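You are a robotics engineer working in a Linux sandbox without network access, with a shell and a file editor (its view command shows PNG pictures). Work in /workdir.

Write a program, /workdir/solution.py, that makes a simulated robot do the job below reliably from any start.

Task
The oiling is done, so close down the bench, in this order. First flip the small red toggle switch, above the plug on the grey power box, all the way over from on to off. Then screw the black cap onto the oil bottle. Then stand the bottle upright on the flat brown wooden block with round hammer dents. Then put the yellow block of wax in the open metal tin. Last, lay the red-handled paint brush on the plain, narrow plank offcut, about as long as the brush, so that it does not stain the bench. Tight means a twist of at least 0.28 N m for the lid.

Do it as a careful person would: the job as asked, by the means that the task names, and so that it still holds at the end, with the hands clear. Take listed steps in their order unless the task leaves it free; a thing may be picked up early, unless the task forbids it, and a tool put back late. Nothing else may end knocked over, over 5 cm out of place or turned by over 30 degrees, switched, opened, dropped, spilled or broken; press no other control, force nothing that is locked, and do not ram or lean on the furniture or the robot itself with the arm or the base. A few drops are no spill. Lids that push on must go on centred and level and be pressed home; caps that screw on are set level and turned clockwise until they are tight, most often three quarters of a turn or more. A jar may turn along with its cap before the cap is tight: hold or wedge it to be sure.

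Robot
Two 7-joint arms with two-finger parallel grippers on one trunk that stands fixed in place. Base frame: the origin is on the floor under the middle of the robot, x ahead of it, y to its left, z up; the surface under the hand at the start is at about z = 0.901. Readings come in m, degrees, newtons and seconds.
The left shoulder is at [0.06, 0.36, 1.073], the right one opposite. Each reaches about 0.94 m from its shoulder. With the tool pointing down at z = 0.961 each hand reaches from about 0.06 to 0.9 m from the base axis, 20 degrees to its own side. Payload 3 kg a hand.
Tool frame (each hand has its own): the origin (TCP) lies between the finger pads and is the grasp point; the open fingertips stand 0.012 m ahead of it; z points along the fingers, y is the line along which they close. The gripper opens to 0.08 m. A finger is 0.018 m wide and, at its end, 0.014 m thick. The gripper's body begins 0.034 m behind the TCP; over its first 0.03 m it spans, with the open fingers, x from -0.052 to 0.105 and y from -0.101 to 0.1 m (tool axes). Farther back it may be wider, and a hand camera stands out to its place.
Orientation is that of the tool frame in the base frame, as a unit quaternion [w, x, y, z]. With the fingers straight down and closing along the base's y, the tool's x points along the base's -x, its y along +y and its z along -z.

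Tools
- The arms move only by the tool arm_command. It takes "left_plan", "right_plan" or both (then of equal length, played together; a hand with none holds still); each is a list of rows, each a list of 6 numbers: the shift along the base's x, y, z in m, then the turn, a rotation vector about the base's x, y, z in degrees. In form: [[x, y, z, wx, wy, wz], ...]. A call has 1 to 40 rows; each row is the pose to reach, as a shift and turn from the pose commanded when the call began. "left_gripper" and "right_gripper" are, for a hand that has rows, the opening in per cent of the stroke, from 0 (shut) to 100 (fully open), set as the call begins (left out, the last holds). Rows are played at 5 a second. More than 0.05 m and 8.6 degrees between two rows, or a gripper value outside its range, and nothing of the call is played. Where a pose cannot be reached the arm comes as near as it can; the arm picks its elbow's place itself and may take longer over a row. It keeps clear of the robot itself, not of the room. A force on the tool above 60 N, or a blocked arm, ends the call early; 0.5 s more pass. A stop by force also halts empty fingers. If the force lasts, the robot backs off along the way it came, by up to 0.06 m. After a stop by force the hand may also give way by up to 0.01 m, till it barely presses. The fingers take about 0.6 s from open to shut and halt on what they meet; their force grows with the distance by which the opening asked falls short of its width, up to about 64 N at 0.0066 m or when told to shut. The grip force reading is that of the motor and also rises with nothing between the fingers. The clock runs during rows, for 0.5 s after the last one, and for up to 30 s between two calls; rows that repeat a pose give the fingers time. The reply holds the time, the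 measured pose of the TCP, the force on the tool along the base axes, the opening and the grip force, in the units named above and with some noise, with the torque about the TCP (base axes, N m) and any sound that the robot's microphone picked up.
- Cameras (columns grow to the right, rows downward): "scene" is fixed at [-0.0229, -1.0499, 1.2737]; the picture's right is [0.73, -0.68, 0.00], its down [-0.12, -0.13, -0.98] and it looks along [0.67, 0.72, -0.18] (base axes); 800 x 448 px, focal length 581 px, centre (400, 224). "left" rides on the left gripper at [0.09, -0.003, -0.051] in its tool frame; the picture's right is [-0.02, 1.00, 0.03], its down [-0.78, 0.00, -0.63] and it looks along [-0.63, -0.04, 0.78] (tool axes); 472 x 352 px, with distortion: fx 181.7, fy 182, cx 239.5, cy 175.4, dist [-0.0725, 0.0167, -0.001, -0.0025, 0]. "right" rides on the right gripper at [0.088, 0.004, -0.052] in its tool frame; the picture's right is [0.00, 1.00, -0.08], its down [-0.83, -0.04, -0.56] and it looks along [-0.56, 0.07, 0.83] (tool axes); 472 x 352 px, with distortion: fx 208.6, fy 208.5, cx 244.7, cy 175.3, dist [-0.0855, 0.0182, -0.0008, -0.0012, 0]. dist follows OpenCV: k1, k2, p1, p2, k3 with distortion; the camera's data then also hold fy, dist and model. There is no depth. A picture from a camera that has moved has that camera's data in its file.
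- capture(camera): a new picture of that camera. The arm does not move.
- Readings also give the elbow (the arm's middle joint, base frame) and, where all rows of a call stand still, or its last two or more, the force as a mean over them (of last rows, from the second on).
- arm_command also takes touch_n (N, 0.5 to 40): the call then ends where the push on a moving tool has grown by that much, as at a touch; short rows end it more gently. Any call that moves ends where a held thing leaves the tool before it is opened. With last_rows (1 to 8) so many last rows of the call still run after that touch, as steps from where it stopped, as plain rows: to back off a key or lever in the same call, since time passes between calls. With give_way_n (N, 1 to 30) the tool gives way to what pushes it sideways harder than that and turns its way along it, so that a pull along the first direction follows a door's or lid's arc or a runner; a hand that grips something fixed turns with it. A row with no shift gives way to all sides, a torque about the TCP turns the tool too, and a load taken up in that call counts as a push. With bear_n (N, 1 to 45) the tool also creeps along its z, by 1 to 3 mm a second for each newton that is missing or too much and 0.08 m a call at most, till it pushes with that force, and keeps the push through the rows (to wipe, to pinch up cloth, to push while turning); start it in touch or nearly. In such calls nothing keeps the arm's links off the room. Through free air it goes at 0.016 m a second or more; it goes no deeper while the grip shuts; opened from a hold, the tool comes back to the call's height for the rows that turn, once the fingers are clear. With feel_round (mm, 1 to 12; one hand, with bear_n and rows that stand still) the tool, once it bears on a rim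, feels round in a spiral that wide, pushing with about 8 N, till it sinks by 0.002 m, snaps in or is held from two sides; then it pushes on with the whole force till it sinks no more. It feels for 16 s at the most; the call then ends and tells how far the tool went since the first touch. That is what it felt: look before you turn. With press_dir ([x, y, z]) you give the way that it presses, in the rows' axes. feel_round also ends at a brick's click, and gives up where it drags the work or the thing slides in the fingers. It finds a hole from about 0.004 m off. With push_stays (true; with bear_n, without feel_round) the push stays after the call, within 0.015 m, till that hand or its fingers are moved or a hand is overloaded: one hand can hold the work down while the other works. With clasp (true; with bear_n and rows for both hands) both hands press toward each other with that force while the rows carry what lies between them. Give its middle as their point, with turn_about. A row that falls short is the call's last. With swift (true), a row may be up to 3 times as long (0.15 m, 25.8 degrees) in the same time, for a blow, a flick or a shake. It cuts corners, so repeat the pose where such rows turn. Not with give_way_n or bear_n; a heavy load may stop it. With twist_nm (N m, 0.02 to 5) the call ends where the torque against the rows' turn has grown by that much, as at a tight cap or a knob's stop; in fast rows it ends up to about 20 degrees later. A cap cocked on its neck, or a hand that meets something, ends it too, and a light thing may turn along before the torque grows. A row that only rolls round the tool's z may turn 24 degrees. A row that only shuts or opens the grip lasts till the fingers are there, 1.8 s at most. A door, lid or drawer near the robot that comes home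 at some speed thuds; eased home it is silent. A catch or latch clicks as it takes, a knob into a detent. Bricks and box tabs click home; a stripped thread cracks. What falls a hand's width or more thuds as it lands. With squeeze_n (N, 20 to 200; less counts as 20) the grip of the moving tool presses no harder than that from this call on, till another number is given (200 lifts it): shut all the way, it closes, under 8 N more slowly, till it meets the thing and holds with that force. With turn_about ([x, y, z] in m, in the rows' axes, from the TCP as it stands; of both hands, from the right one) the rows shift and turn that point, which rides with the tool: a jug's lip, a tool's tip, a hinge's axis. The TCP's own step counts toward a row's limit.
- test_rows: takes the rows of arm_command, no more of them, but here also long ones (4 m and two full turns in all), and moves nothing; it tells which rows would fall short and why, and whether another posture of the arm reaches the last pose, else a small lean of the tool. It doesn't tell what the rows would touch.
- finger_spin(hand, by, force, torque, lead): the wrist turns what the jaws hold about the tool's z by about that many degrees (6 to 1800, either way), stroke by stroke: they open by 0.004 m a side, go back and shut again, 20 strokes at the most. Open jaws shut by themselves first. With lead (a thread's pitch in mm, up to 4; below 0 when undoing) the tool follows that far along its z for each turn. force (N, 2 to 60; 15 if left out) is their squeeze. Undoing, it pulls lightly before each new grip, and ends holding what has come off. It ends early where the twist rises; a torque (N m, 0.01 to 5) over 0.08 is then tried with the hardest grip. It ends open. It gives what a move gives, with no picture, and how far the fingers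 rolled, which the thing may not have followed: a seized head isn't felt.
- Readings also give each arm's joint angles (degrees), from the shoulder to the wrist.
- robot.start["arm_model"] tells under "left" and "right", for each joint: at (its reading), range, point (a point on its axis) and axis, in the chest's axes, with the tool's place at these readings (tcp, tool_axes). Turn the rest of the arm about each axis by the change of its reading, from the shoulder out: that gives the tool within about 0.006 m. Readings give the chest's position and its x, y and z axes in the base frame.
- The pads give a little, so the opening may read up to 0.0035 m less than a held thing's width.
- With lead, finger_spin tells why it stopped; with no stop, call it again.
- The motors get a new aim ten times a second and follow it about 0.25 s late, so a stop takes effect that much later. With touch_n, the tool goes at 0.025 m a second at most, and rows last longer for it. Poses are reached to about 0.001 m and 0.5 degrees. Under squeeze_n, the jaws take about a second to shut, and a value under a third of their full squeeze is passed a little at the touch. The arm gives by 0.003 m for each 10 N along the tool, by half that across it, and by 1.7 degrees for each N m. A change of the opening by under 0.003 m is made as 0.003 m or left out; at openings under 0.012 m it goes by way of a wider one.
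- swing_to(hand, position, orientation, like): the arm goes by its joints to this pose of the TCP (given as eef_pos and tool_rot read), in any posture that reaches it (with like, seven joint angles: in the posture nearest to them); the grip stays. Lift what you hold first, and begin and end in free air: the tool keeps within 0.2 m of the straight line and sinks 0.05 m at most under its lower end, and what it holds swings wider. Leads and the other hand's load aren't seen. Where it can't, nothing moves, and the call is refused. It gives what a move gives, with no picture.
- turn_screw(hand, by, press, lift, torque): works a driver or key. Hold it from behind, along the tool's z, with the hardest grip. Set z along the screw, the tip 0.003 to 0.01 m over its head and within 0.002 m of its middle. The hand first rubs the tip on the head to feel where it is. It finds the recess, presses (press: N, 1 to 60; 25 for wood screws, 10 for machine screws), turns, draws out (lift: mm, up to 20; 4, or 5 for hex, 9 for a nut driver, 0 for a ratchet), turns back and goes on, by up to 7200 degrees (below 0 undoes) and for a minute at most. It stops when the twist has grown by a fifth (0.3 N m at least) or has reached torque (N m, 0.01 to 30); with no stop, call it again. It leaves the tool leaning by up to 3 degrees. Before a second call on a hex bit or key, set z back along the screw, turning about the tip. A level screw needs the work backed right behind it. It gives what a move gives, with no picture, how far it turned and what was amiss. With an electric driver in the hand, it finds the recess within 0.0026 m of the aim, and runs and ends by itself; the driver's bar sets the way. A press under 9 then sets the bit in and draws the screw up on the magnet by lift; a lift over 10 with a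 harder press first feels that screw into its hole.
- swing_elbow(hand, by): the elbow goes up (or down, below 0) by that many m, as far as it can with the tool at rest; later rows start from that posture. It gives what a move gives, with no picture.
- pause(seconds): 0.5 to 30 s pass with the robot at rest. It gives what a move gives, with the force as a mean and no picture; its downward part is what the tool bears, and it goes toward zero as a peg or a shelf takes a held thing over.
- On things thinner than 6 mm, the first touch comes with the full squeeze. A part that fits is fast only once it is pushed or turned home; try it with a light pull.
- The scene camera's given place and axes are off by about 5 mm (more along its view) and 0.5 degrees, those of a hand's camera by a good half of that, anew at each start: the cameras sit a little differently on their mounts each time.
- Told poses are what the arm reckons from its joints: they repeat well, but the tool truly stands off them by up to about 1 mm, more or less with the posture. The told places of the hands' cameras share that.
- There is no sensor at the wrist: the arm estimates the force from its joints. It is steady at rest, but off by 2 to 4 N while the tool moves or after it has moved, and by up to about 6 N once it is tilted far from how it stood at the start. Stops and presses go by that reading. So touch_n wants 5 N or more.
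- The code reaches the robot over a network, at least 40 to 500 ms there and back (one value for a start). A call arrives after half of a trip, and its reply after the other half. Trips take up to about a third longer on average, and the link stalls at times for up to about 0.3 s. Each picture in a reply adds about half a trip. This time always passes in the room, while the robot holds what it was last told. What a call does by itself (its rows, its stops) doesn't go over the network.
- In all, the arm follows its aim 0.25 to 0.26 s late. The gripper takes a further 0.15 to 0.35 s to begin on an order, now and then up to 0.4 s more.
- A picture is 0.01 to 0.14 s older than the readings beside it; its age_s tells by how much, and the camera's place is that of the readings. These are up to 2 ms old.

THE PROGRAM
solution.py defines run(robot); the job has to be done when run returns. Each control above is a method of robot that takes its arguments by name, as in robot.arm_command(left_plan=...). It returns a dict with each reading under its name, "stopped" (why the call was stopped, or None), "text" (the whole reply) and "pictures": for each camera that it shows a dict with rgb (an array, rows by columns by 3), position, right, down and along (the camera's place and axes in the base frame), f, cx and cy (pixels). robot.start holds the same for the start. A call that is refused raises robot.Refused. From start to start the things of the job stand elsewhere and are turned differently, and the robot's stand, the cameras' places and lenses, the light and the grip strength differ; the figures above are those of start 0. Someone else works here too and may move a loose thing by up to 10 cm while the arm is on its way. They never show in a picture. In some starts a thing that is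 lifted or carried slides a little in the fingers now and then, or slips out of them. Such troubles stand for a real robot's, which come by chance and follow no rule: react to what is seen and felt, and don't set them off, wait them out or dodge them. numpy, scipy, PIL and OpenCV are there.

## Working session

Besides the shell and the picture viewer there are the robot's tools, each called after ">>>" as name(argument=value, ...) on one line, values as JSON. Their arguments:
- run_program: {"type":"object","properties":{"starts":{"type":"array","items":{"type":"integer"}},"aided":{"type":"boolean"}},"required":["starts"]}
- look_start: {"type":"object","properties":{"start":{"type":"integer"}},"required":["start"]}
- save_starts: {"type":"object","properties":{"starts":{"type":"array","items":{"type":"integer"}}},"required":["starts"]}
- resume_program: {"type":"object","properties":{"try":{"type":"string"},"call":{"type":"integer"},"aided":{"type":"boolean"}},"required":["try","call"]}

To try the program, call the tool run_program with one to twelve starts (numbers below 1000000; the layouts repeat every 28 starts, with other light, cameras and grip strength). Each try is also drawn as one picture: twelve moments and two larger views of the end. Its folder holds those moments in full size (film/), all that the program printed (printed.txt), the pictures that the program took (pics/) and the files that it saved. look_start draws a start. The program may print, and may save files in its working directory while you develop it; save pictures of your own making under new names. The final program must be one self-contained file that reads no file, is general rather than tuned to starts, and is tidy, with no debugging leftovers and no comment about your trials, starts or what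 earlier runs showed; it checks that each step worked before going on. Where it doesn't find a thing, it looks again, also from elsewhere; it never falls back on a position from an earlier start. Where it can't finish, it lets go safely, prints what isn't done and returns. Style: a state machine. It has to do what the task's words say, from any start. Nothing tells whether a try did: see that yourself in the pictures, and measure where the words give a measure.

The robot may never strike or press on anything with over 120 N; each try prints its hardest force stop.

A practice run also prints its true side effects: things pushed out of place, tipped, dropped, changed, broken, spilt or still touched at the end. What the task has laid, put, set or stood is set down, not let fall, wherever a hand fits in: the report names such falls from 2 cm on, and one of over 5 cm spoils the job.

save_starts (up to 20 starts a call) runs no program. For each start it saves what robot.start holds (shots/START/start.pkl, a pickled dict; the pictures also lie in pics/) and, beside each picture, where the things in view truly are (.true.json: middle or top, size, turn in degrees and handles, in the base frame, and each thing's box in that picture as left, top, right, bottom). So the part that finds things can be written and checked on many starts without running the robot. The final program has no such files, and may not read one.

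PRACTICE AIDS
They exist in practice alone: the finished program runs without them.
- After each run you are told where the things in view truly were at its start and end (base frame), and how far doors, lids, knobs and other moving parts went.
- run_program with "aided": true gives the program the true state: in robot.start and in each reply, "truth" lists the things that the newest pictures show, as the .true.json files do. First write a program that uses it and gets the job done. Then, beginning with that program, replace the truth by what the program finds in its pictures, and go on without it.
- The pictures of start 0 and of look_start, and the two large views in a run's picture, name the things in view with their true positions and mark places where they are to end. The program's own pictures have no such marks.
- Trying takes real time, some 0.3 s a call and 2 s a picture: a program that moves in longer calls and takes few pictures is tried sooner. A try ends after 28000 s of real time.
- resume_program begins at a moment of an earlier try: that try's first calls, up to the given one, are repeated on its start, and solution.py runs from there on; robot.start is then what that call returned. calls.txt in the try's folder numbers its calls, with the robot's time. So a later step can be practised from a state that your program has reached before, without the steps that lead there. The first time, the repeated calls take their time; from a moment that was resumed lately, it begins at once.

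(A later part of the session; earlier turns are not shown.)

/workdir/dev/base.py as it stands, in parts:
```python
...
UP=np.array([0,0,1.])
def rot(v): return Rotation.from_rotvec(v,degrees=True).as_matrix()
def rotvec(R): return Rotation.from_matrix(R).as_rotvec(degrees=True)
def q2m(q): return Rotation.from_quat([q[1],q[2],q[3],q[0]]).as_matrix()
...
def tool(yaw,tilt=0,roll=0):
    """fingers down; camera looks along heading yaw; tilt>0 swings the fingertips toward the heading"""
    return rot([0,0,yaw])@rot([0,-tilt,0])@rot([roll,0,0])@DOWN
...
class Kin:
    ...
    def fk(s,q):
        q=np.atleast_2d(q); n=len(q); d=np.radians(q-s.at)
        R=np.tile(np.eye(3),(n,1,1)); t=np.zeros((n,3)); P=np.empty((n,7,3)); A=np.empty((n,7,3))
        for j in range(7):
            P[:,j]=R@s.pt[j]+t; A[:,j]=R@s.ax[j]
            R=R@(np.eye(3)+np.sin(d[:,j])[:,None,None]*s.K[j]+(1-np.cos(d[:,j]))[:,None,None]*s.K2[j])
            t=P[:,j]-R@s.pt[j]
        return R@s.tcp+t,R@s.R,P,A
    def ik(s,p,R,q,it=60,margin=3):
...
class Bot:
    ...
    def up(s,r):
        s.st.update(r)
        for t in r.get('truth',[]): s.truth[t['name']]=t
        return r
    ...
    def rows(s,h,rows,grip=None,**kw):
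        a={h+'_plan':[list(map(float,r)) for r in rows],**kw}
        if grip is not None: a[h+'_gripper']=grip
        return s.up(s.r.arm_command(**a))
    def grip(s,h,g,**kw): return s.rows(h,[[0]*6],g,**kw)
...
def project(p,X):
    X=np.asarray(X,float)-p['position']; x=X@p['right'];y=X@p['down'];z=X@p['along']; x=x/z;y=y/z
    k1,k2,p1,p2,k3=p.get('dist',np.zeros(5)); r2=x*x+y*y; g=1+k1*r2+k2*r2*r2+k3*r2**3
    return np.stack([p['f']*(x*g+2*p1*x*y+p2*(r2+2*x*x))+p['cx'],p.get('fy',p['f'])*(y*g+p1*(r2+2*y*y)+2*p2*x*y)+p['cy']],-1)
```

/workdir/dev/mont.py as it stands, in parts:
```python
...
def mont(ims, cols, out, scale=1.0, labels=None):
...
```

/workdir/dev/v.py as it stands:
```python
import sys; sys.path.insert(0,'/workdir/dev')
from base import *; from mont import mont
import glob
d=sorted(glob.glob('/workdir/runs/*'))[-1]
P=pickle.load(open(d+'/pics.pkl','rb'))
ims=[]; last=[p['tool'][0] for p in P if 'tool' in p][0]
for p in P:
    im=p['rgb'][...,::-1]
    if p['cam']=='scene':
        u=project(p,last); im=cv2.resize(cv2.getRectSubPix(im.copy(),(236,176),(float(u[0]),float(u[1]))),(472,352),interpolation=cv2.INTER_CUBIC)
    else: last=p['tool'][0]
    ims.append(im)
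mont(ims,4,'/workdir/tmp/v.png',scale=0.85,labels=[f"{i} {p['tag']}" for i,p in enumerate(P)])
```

>>> resume_program(try="005_start0", call=33, aided=true)

```text
start 0: the program ran to its end; ended at 88 s after 26 calls; force stops 0; side effects: oil bottle is still touched; picture: runs/006_start0/film.png
truly, at the start (base frame, m): power switch middle [0.709, -0.741, 1.108], turned to 24.9 degrees (shut -25.0, open 25.0); linseed oil bottle middle [0.524, -0.356, 0.985], turned 154.0 degrees; striking block middle [0.67, -0.251, 0.915], turned -46.0 degrees; beeswax block middle [0.491, -0.276, 0.913], turned -36.0 degrees; open tin middle [0.838, -0.492, 0.932], turned 87.0 degrees; paint brush middle [0.534, -0.603, 0.91], turned -50.0 degrees; wood offcut middle [0.556, -0.081, 0.919], turned -86.0 degrees
truly, at the end (base frame, m): power switch middle [0.709, -0.741, 1.095], turned to -25.0 degrees (shut -25.0, open 25.0); linseed oil bottle middle [0.522, -0.36, 0.986], turned 143.0 degrees; striking block middle [0.67, -0.251, 0.915], turned -46.0 degrees; beeswax block middle [0.521, -0.29, 0.913], turned -19.0 degrees; open tin middle [0.838, -0.492, 0.932], turned 87.0 degrees; paint brush middle [0.534, -0.603, 0.91], turned -50.0 degrees; wood offcut middle [0.556, -0.081, 0.919], turned -86.0 degrees; lid middle [0.522, -0.36, 1.066], turned 7.0 degrees; wood chip middle [0.673, -0.395, 0.903], turned 55.0 degrees; battery charger middle [0.645, -0.541, 0.928], turned -50.0 degrees; oak peg middle [0.777, -0.286, 0.913], turned -127.0 degrees; vice jaw middle [0.441, -0.66, 0.835], slid to -0.0 (shut -0.07, open 0.049); battery charger cord middle [0.695, -0.69, 0.922]; battery charger plug middle [0.708, -0.74, 1.016], turned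 -140.0 degrees; wooden mallet middle [0.967, -0.107, 0.938], turned 40.0 degrees; wing nut middle [0.849, -0.644, 0.919], turned -50.0 degrees
truly, parts that move: power switch turns from -25 (shut) to 25 (open) degrees: 24.9 at the start, -25 to 24.9 on the way, -25 at the end; vice jaw slides from -70 (shut) to 49 (open) mm: -0 at the start, -0 to -0 on the way, -0 at the end; vice handle turns from 0 (shut) to 360 (open) degrees: -0 at the start, -0 to -0 on the way, -0 at the end; bolt drawer slides from 0 (shut) to 330 (open) mm: 0 at the start, 0 to 0 on the way, 0 at the end
 | t: 43.7 ; l.eef_pos: [0.4474, -0.2658, 1.1067] ; l.ft_force: [0.0, -0.5, -0.1] ; l.moment: [0.04, 0.04, 0.39] ; l.opening: 0.0801 ; l.gripper_force: 0.0
[-51.1, -79.6, 90.3, 105.6, 154.2, 27.3, -77.1]
lid [0.523, -0.357, 1.068] -74.0 1 B [0.522, -0.357, 0.986] 154.0 1 | t: 49.3 ; l.eef_pos: [0.5201, -0.3512, 0.9892] ; l.ft_force: [-2.4, 5.3, 17.3] ; l.mean force: [-3.38, 4.69, 16.73] ; l.moment: [1.49, 1.21, 0.55] ; l.opening: 0.063 ; l.gripper_force: 36.9
lid [0.524, -0.357, 1.068] -93.0 1 B [0.522, -0.358, 0.986] 154.0 1 1.0732 [-4.1, -2.7, 7.6] -0.03 0.35 -78.1 None None
lid [0.523, -0.358, 1.068] -114.0 0 B [0.523, -0.358, 0.986] 154.0 1 1.0734 [-0.1, -4.6, 5.0] 0.11 0.34 -58.5 None None
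lid [0.524, -0.357, 1.067] -133.0 0 B [0.523, -0.358, 0.986] 154.0 1 1.0728 [-0.8, -4.0, 6.3] 0.01 0.28 -39.0 None None
lid [0.523, -0.357, 1.067] -153.0 0 B [0.523, -0.358, 0.986] 154.0 1 1.0728 [0.3, -5.0, 5.5] 0.1 0.44 -19.4 None None
lid [0.523, -0.357, 1.067] -174.0 0 B [0.523, -0.358, 0.986] 154.0 1 1.0725 [0.2, -5.3, 5.0] 0.01 0.28 0.4 None None
lid [0.523, -0.357, 1.067] 167.0 0 B [0.523, -0.358, 0.986] 154.0 1 1.0721 [-0.7, -4.4, 5.5] -0.1 0.37 19.7 None None
lid [0.523, -0.357, 1.067] 146.0 0 B [0.523, -0.358, 0.986] 154.0 1 1.072 [-0.3, -5.3, 5.4] -0.02 0.13 39.6 None None
lid [0.523, -0.357, 1.066] 127.0 0 B [0.523, -0.358, 0.986] 154.0 1 1.0718 [-1.4, -5.1, 5.5] 0.06 0.46 58.8 None None
lid [0.523, -0.357, 1.066] 106.0 1 B [0.523, -0.358, 0.986] 154.0 1 1.0716 [-1.4, -6.8, 6.2] 0.03 0.52 78.6 None None
lid [0.523, -0.356, 1.066] 86.0 1 B [0.523, -0.358, 0.986] 154.0 1 1.0714 [-2.9, -6.7, 6.4] 0.09 0.46 98.2 None None
lid [0.523, -0.357, 1.066] 67.0 1 B [0.523, -0.358, 0.986] 154.0 1 1.0713 [-2.1, -6.0, 4.1] 0.07 0.51 117.4 None None
lid [0.525, -0.357, 1.066] 47.0 2 B [0.525, -0.359, 0.986] 153.0 1 1.0712 [-4.5, -4.5, 7.4] -0.02 0.04 119.6 None None
lid [0.522, -0.36, 1.066] 7.0 1 B [0.522, -0.36, 0.986] 143.0 1 | t: 87.4 ; r.eef_pos: [0.5236, -0.3595, 1.0716] ; r.ft_force: [0.4, -1.9, -0.2] ; r.mean force: [1.0, -1.58, -0.47] ; r.moment: [0.06, 0.08, -0.04] ; r.opening: 0.0477 ; r.gripper_force: 0.0 ; fingers rolled: 93.0 ; strokes: 3 ; stopped: the twist at the wrist rose to the torque asked for
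```

```bash
cd /workdir && d=$(ls -d runs/*|tail -1); cat $d/printed.txt; tail -5 $d/calls.txt; python3 dev/v.py
```

```text
 | t: 43.7 ; l.eef_pos: [0.4474, -0.2658, 1.1067] ; l.ft_force: [0.0, -0.5, -0.1] ; l.moment: [0.04, 0.04, 0.39] ; l.opening: 0.0801 ; l.gripper_force: 0.0
[-51.1, -79.6, 90.3, 105.6, 154.2, 27.3, -77.1]
lid [0.523, -0.357, 1.068] -74.0 1 B [0.522, -0.357, 0.986] 154.0 1 | t: 49.3 ; l.eef_pos: [0.5201, -0.3512, 0.9892] ; l.ft_force: [-2.4, 5.3, 17.3] ; l.mean force: [-3.38, 4.69, 16.73] ; l.moment: [1.49, 1.21, 0.55] ; l.opening: 0.063 ; l.gripper_force: 36.9
lid [0.524, -0.357, 1.068] -93.0 1 B [0.522, -0.358, 0.986] 154.0 1 1.0732 [-4.1, -2.7, 7.6] -0.03 0.35 -78.1 None None
lid [0.523, -0.358, 1.068] -114.0 0 B [0.523, -0.358, 0.986] 154.0 1 1.0734 [-0.1, -4.6, 5.0] 0.11 0.34 -58.5 None None
lid [0.524, -0.357, 1.067] -133.0 0 B [0.523, -0.358, 0.986] 154.0 1 1.0728 [-0.8, -4.0, 6.3] 0.01 0.28 -39.0 None None
lid [0.523, -0.357, 1.067] -153.0 0 B [0.523, -0.358, 0.986] 154.0 1 1.0728 [0.3, -5.0, 5.5] 0.1 0.44 -19.4 None None
lid [0.523, -0.357, 1.067] -174.0 0 B [0.523, -0.358, 0.986] 154.0 1 1.0725 [0.2, -5.3, 5.0] 0.01 0.28 0.4 None None
lid [0.523, -0.357, 1.067] 167.0 0 B [0.523, -0.358, 0.986] 154.0 1 1.0721 [-0.7, -4.4, 5.5] -0.1 0.37 19.7 None None
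lid [0.523, -0.357, 1.067] 146.0 0 B [0.523, -0.358, 0.986] 154.0 1 1.072 [-0.3, -5.3, 5.4] -0.02 0.13 39.6 None None
lid [0.523, -0.357, 1.066] 127.0 0 B [0.523, -0.358, 0.986] 154.0 1 1.0718 [-1.4, -5.1, 5.5] 0.06 0.46 58.8 None None
lid [0.523, -0.357, 1.066] 106.0 1 B [0.523, -0.358, 0.986] 154.0 1 1.0716 [-1.4, -6.8, 6.2] 0.03 0.52 78.6 None None
lid [0.523, -0.356, 1.066] 86.0 1 B [0.523, -0.358, 0.986] 154.0 1 1.0714 [-2.9, -6.7, 6.4] 0.09 0.46 98.2 None None
lid [0.523, -0.357, 1.066] 67.0 1 B [0.523, -0.358, 0.986] 154.0 1 1.0713 [-2.1, -6.0, 4.1] 0.07 0.51 117.4 None None
lid [0.525, -0.357, 1.066] 47.0 2 B [0.525, -0.359, 0.986] 153.0 1 1.0712 [-4.5, -4.5, 7.4] -0.02 0.04 119.6 None None
lid [0.522, -0.36, 1.066] 7.0 1 B [0.522, -0.36, 0.986] 143.0 1 | t: 87.4 ; r.eef_pos: [0.5236, -0.3595, 1.0716] ; r.ft_force: [0.4, -1.9, -0.2] ; r.mean force: [1.0, -1.58, -0.47] ; r.moment: [0.06, 0.08, -0.04] ; r.opening: 0.0477 ; r.gripper_force: 0.0 ; fingers rolled: 93.0 ; strokes: 3 ; stopped: the twist at the wrist rose to the torque asked for
55 61.7 s capture
56 87.4 s finger_spin
57 87.5 s capture
58 87.7 s capture
59 87.8 s capture
```

View /workdir/tmp/v.png

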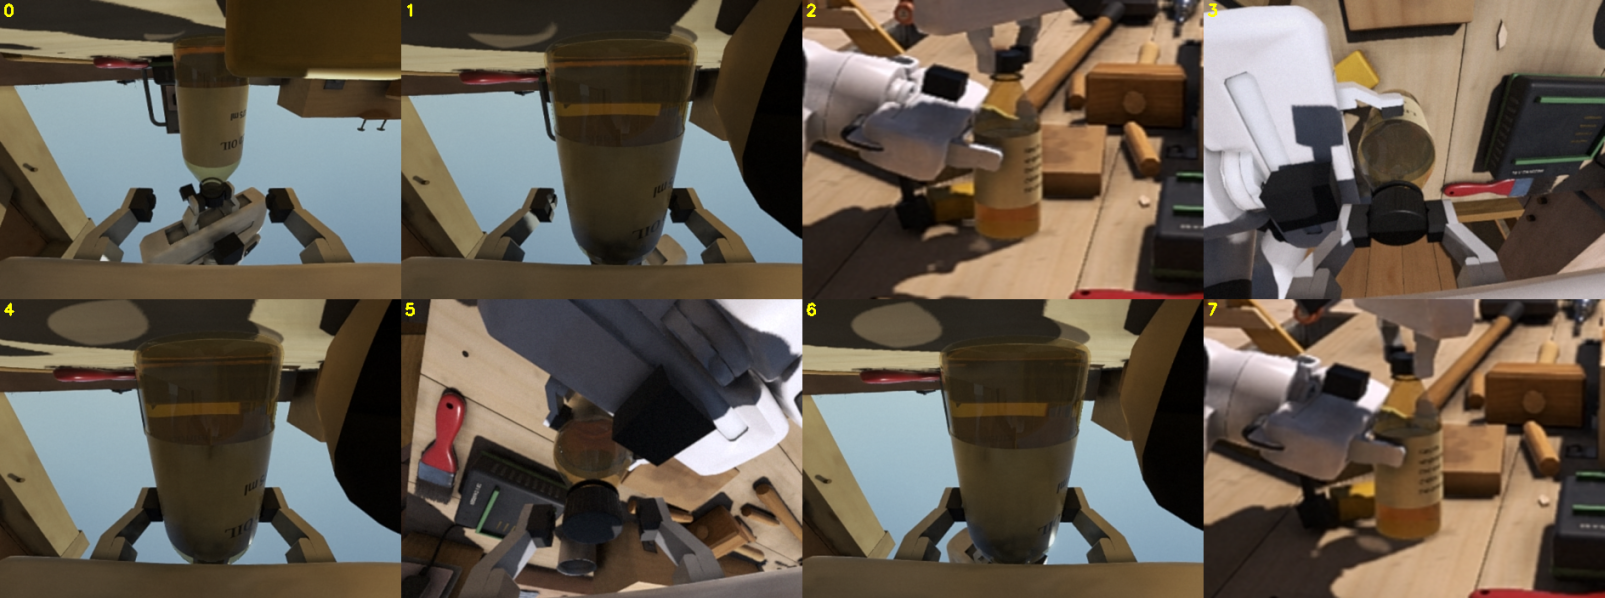

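```bash
cd /workdir && cat > solution.py <<'E'
import sys; sys.path.insert(0,'/workdir/dev')
from base import *
def run(robot):
    b=Bot(robot); h='right'; b.up(robot.pause(seconds=0.5))
    log=open('log.txt','w'); sys.stdout=log
    def tr():
        l=b.truth['lid'];B=b.truth['linseed oil bottle']; return f"lid {l['centre'][2]} {l['yaw']} B {B['yaw']} {B['tilt']} rel {(B['yaw']-l['yaw']-228)%360}"
    def turn(a,n,**kw):
        r=b.rows(h,[[0,0,0,0,0,a*(i+1)/n] for i in range(n)],**kw)
        print(kw,tr(),r['right_eef_pos'][2],r['right_ft_force'],r['right_moment'][2],r['right_joint angles'][6],r['stopped'],r.get('heard'))
        return r
    turn(-190,10,bear_n=8)
    b.grip(h,48); turn(300,13); b.grip(h,0)
    for i in range(4): turn(-15,2,bear_n=40)
    for i in range(4): turn(-10,2,bear_n=8)
    for f in (15,15,25,25,35,35,45,45): turn(-10,4,bear_n=f)
    for t in (0.3,0.4,0.5,0.6,0.8):
        b.grip(h,48); turn(20,2); b.grip(h,0); b.rows(h,[[0]*6]*4,bear_n=45)
        turn(-30,15,bear_n=45,twist_nm=t)
    log.flush()
E
python3 - <<'E'
import sys; sys.path.insert(0,'/workdir/dev')
from base import *
A=[]
for s in range(40):
    d=pickle.load(open(f'/workdir/shots/{s}/start.pkl','rb'))
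    for h in('left','right'):
        R=q2m(d[h+'_tool_rot']);p=d['pictures'][h]
        A.append(np.r_[R.T@(p['position']-d[h+'_eef_pos']),R.T@p['along'],R.T@p['right'],p['f'],p['dist'][0]])
A=np.array(A);print(A.min(0),A.max(0),A.mean(0),sep='\n')
E
```

```text
[  0.0816  -0.007   -0.0534  -0.6293  -0.0689   0.7767  -0.0979   0.9934  -0.1082 177.8     -0.1146]
[  0.0956   0.0055  -0.0466  -0.4898   0.0725   0.8712   0.1068   1.       0.0955 264.8     -0.0363]
[  0.0884  -0.0013  -0.0499  -0.5587   0.002    0.8266  -0.0015   0.9975  -0.0039 210.0163  -0.072 ]
```

>>> resume_program(try="005_start0", call=33, aided=true)

```text
start 0: the program ran to its end; ended at 118 s after 46 calls; force stops 0; side effects: oil bottle is still touched; picture: runs/007_start0/film.png
truly, at the start (base frame, m): power switch middle [0.709, -0.741, 1.108], turned to 24.9 degrees (shut -25.0, open 25.0); linseed oil bottle middle [0.524, -0.356, 0.985], turned 154.0 degrees; striking block middle [0.67, -0.251, 0.915], turned -46.0 degrees; beeswax block middle [0.491, -0.276, 0.913], turned -36.0 degrees; open tin middle [0.838, -0.492, 0.932], turned 87.0 degrees; paint brush middle [0.534, -0.603, 0.91], turned -50.0 degrees; wood offcut middle [0.556, -0.081, 0.919], turned -86.0 degrees
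truly, at the end (base frame, m): power switch middle [0.709, -0.741, 1.095], turned to -25.0 degrees (shut -25.0, open 25.0); linseed oil bottle middle [0.549, -0.352, 0.985], turned -2.0 degrees; striking block middle [0.67, -0.251, 0.915], turned -46.0 degrees; beeswax block middle [0.491, -0.276, 0.913], turned -36.0 degrees; open tin middle [0.838, -0.492, 0.932], turned 87.0 degrees; paint brush middle [0.534, -0.603, 0.91], turned -50.0 degrees; wood offcut middle [0.556, -0.081, 0.919], turned -86.0 degrees; lid middle [0.549, -0.352, 1.065], turned -140.0 degrees; wood chip middle [0.673, -0.395, 0.903], turned 55.0 degrees; battery charger middle [0.645, -0.541, 0.928], turned -50.0 degrees; oak peg middle [0.777, -0.286, 0.913], turned -127.0 degrees; bolt drawer middle [0.599, -0.116, 0.753], slid to 0.0 (shut 0.0, open 0.33); vice jaw middle [0.441, -0.66, 0.835], slid to -0.0 (shut -0.07, open 0.049); battery charger cord middle [0.695, -0.69, 0.922]; vice handle middle [0.44, -0.661, 0.801], turned to -0.0 degrees (shut 0.0, open 360.0); battery charger plug middle [0.708, -0.74, 1.016], turned -140.0 degrees
truly, parts that move: power switch turns from -25 (shut) to 25 (open) degrees: 24.9 at the start, -25 to 24.9 on the way, -25 at the end; vice jaw slides from -70 (shut) to 49 (open) mm: -0 at the start, -0 to -0 on the way, -0 at the end; bolt drawer slides from 0 (shut) to 330 (open) mm: 0 at the start, 0 to 0 on the way, 0 at the end; vice handle turns from 0 (shut) to 360 (open) degrees: -0 at the start, -0 to -0 on the way, -0 at the end
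```

```bash
cd /workdir && d=$(ls -d runs/*|tail -1); cut -c1-200 $d/log.txt
```

```text
{'bear_n': 8} lid 1.066 97.0 B 151.0 0 rel 186.0 1.0713 [-0.7, -1.1, 6.2] 0.04 87.9 None None
{} lid 1.066 97.0 B 151.0 0 rel 186.0 1.0679 [0.6, -0.8, 0.3] 0.08 -205.3 None None
{'bear_n': 40} lid 1.066 82.0 B 151.0 0 rel 201.0 1.0675 [-5.7, -2.2, 25.6] 0.02 -190.6 None None
{'bear_n': 40} lid 1.065 66.0 B 151.0 0 rel 217.0 1.0674 [-6.1, -3.9, 39.3] 0.08 -175.7 None None
{'bear_n': 40} lid 1.065 52.0 B 150.0 0 rel 230.0 1.0671 [-6.2, -1.9, 37.9] 0.02 -161.1 None None
{'bear_n': 40} lid 1.065 36.0 B 150.0 0 rel 246.0 1.067 [-7.3, -3.1, 38.3] 0.07 -146.2 None None
{'bear_n': 8} lid 1.065 27.0 B 146.0 0 rel 251.0 1.0668 [-0.4, 1.0, 9.5] 0.06 -136.7 None None
{'bear_n': 8} lid 1.065 17.0 B 139.0 0 rel 254.0 1.0667 [2.4, -0.5, 7.5] 0.02 -127.0 None None
{'bear_n': 8} lid 1.065 7.0 B 131.0 0 rel 256.0 1.0667 [2.1, -1.2, 7.0] 0.02 -117.1 None None
{'bear_n': 8} lid 1.065 -3.0 B 123.0 0 rel 258.0 1.0666 [1.6, -1.6, 7.3] -0.01 -107.2 None None
{'bear_n': 15} lid 1.065 -13.0 B 118.0 0 rel 263.0 1.0666 [-0.3, -1.8, 15.5] 0.22 -97.8 None None
{'bear_n': 15} lid 1.065 -24.0 B 111.0 0 rel 267.0 1.0665 [-0.5, -2.6, 13.9] -0.04 -87.9 None None
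{'bear_n': 25} lid 1.065 -33.0 B 104.0 0 rel 269.0 1.0665 [-2.2, -1.3, 25.1] 0.21 -78.3 None None
{'bear_n': 25} lid 1.065 -43.0 B 94.0 0 rel 269.0 1.0665 [0.8, -1.0, 24.5] 0.0 -68.9 None None
{'bear_n': 35} lid 1.065 -53.0 B 84.0 0 rel 269.0 1.0666 [-0.9, -3.2, 34.7] 0.23 -59.0 None None
{'bear_n': 35} lid 1.065 -63.0 B 74.0 0 rel 269.0 1.0666 [-0.9, -2.4, 34.5] 0.26 -49.1 None None
{'bear_n': 45} lid 1.065 -73.0 B 64.0 0 rel 269.0 1.0665 [-3.8, -1.3, 44.5] 0.36 -39.5 None None
{'bear_n': 45} lid 1.065 -83.0 B 54.0 0 rel 269.0 1.0665 [-2.9, -2.1, 43.7] 0.33 -29.5 None None
{} lid 1.065 -83.0 B 54.0 1 rel 269.0 1.0472 [1.4, -2.4, 8.2] 0.05 -48.4 None None
{'bear_n': 45, 'twist_nm': 0.3} lid 1.065 -112.0 B 25.0 0 rel 269.0 1.0464 [1.5, 4.0, 43.0] 0.13 -20.4 None None
{} lid 1.065 -94.0 B 44.0 0 rel 270.0 1.046 [0.8, 0.0, 3.7] -0.11 -39.2 stopped in row 2 (right hand): the held thing left the tool; the commanded pose is now the measured one None
{'bear_n': 45, 'twist_nm': 0.4} lid 1.065 -110.0 B 27.0 0 rel 269.0 1.046 [0.5, -0.6, 4.7] 0.17 -22.9 stopped in row 10 (right hand): the torque grew by the amount asked; the commanded pose is now the
{} lid 1.065 -90.0 B 47.0 0 rel 269.0 1.0454 [0.3, 0.2, -0.6] 0.06 -43.6 None None
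{'bear_n': 45, 'twist_nm': 0.5} lid 1.065 -119.0 B 18.0 0 rel 269.0 1.0452 [1.3, 3.2, 47.3] 0.24 -13.8 None None
{} lid 1.065 -101.0 B 36.0 0 rel 269.0 1.0446 [2.4, 0.7, 43.2] -0.28 -33.4 None None
{'bear_n': 45, 'twist_nm': 0.6} lid 1.065 -130.0 B 7.0 0 rel 269.0 1.0444 [2.2, 1.5, 44.6] -0.04 -2.5 None None
{} lid 1.065 -111.0 B 26.0 0 rel 269.0 1.0446 [6.3, 0.2, 45.9] -0.16 -22.8 None None
{'bear_n': 45, 'twist_nm': 0.8} lid 1.065 -139.0 B -2.0 0 rel 269.0 1.0446 [5.3, 0.9, 44.1] 0.27 8.1 None None
```

```bash
cd /workdir && cat > tmp/a.py <<'E'
import sys; sys.path.insert(0,'dev')
from base import *; from mont import mont
P=pickle.load(open('runs/004_start0/pics.pkl','rb'))
S=pickle.load(open('shots/0/start.pkl','rb'))
k=Kin(S,'right'); q=k.at.copy()
def sim(k,q,p,R):
    p0,R0,_,_=k.fk(q); p0=p0[0];R0=R0[0]; w=rotvec(R@R0.T)
    for t in np.linspace(0,1,20)[1:]:
        q,e=k.ik(p0+t*(np.array(p)-p0),rot(t*w)@R0,q,it=6)
    return q[0]
p=[0.26,-0.745,1.20]
for p,R in [(p,tool(47)),(p,tool(-43)),([0.33,-0.67,1.08],tool(-43)),([0.36,-0.45,1.15],tool(0)),([0.44,-0.40,1.04],tool(30,30)),([0.44,-0.40,1.12],tool(0)),([0.524,-0.356,1.11],tool(0)),([0.489,-0.469,1.11],tool(70)),([0.489,-0.469,.96],tool(70)),([0.489,-0.469,1.15],tool(70)),([0.61,-0.625,1.13],tool(-50,30)),([0.81,-0.48,1.06],tool(-10,0))]:
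    q=sim(k,q,p,R); print(q.round(1))
print()
for p in P:
    if 'q' in p: print(p['q'],(k.fk(p['q'])[0][0]-p['tool'][0])*1e3)
k=Kin(S,'left'); R=tool(-50,80); print(sim(k,k.at,np.array([0.5235,-0.356,0.986])-0.12*R[:,2]+0.1*UP,R),[-51.1, -79.6, 90.3, 105.6, 154.2, 27.3, -77.1])
ims=[]
for s in (3,9):
    S=pickle.load(open(f'shots/{s}/start.pkl','rb')); pic=S['pictures']['scene']; im=cv2.resize(pic['rgb'][...,::-1],None,fx=2,fy=2)
    for h in ('left','right'):
        k=Kin(S,h); tp,R,J,A=[a[0] for a in k.fk(k.at)]
        f=A[4]*np.sign(A[4]@(J[3]-J[4]))
        for c,r,col in [(J[3]+0.06*A[3],.056,0),(J[3]-0.06*A[3],.056,0),(J[4]+0.29*f,.058,0),(J[4]+0.22*f,.055,0),(J[4],.05,0),(J[4]+0.08*A[5],.05,1),(tp-0.245*R[:,2],.046,0),(tp-0.14*R[:,2],.046,0),(tp+R@[0,-0.065,-0.125],0.025,1)]:
            u=project(pic,c)*2; cv2.circle(im,(int(u[0]),int(u[1])),int(2*r*pic['f']/((c-pic['position'])@pic['along'])),(0,0,255) if col else (0,255,0),1)
    ims.append(im[:450,500:])
mont(ims,1,'tmp/a.png',0.8)
E
python3 tmp/a.py
```

```text
[ 10.8 -46.  -51.7 120.9 -34.4  91.4 -78.5]
[ -9.3 -32.8 -41.4 122.4 -21.1  83.8  -0.5]
[ -6.8 -31.1 -38.2 141.5 -20.6  65.4  11.2]
[  9.2 -48.6 -19.4 146.6 -14.6  80.7  -1.5]
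[ 24.1 -46.3 -41.7 166.9 -18.2  28.8 -29.2]
[ 17.9 -33.7 -20.5 141.8 -11.9  70.6   4.6]
[ 22.7 -17.1 -20.4 130.2  -6.5  66.1   5.7]
[ 27.4 -25.3 -37.1 133.4 -16.2  68.1 -70.9]
[ 30.4 -11.4 -45.2 146.  -12.   42.8 -75.4]
[ 27.7 -26.5 -35.8 128.5 -15.8  74.1 -70.7]
[  4.6  -3.4 -28.3 122.3 -24.9  35.9  43.1]
[ -1.7  45.  -13.5  53.9   9.6  82.   -2.7]

[10.1, -45.5, -51.5, 121.0, -33.8, 91.1, -78.8] [-0.5409 -0.0786  0.0564]
[10.1, -45.5, -51.5, 121.0, -33.8, 91.1, -78.8] [-0.5409 -0.0786  0.0564]
[23.9, -46.2, -41.3, 166.7, -17.7, 29.2, -29.4] [-0.0751 -0.0906  0.0211]
[21.0, -16.8, -19.0, 130.0, -5.6, 66.2, 4.7] [-0.1688  0.6705 -0.3474]
[28.1, -11.0, -43.0, 145.9, -11.1, 43.0, -76.0] [-0.6225 -0.2366 -0.2621]
[1.8, -3.5, -25.6, 122.5, -24.8, 35.6, 43.2] [-0.7695 -0.6629 -0.0634]
[-2.0, 45.1, -13.2, 53.7, 9.3, 82.3, -2.8] [-0.161  -1.0185 -0.7462]
[  -6.4005   44.2611   75.3132  109.2452 -152.2603   38.0885  116.    ] [-51.1, -79.6, 90.3, 105.6, 154.2, 27.3, -77.1]
```

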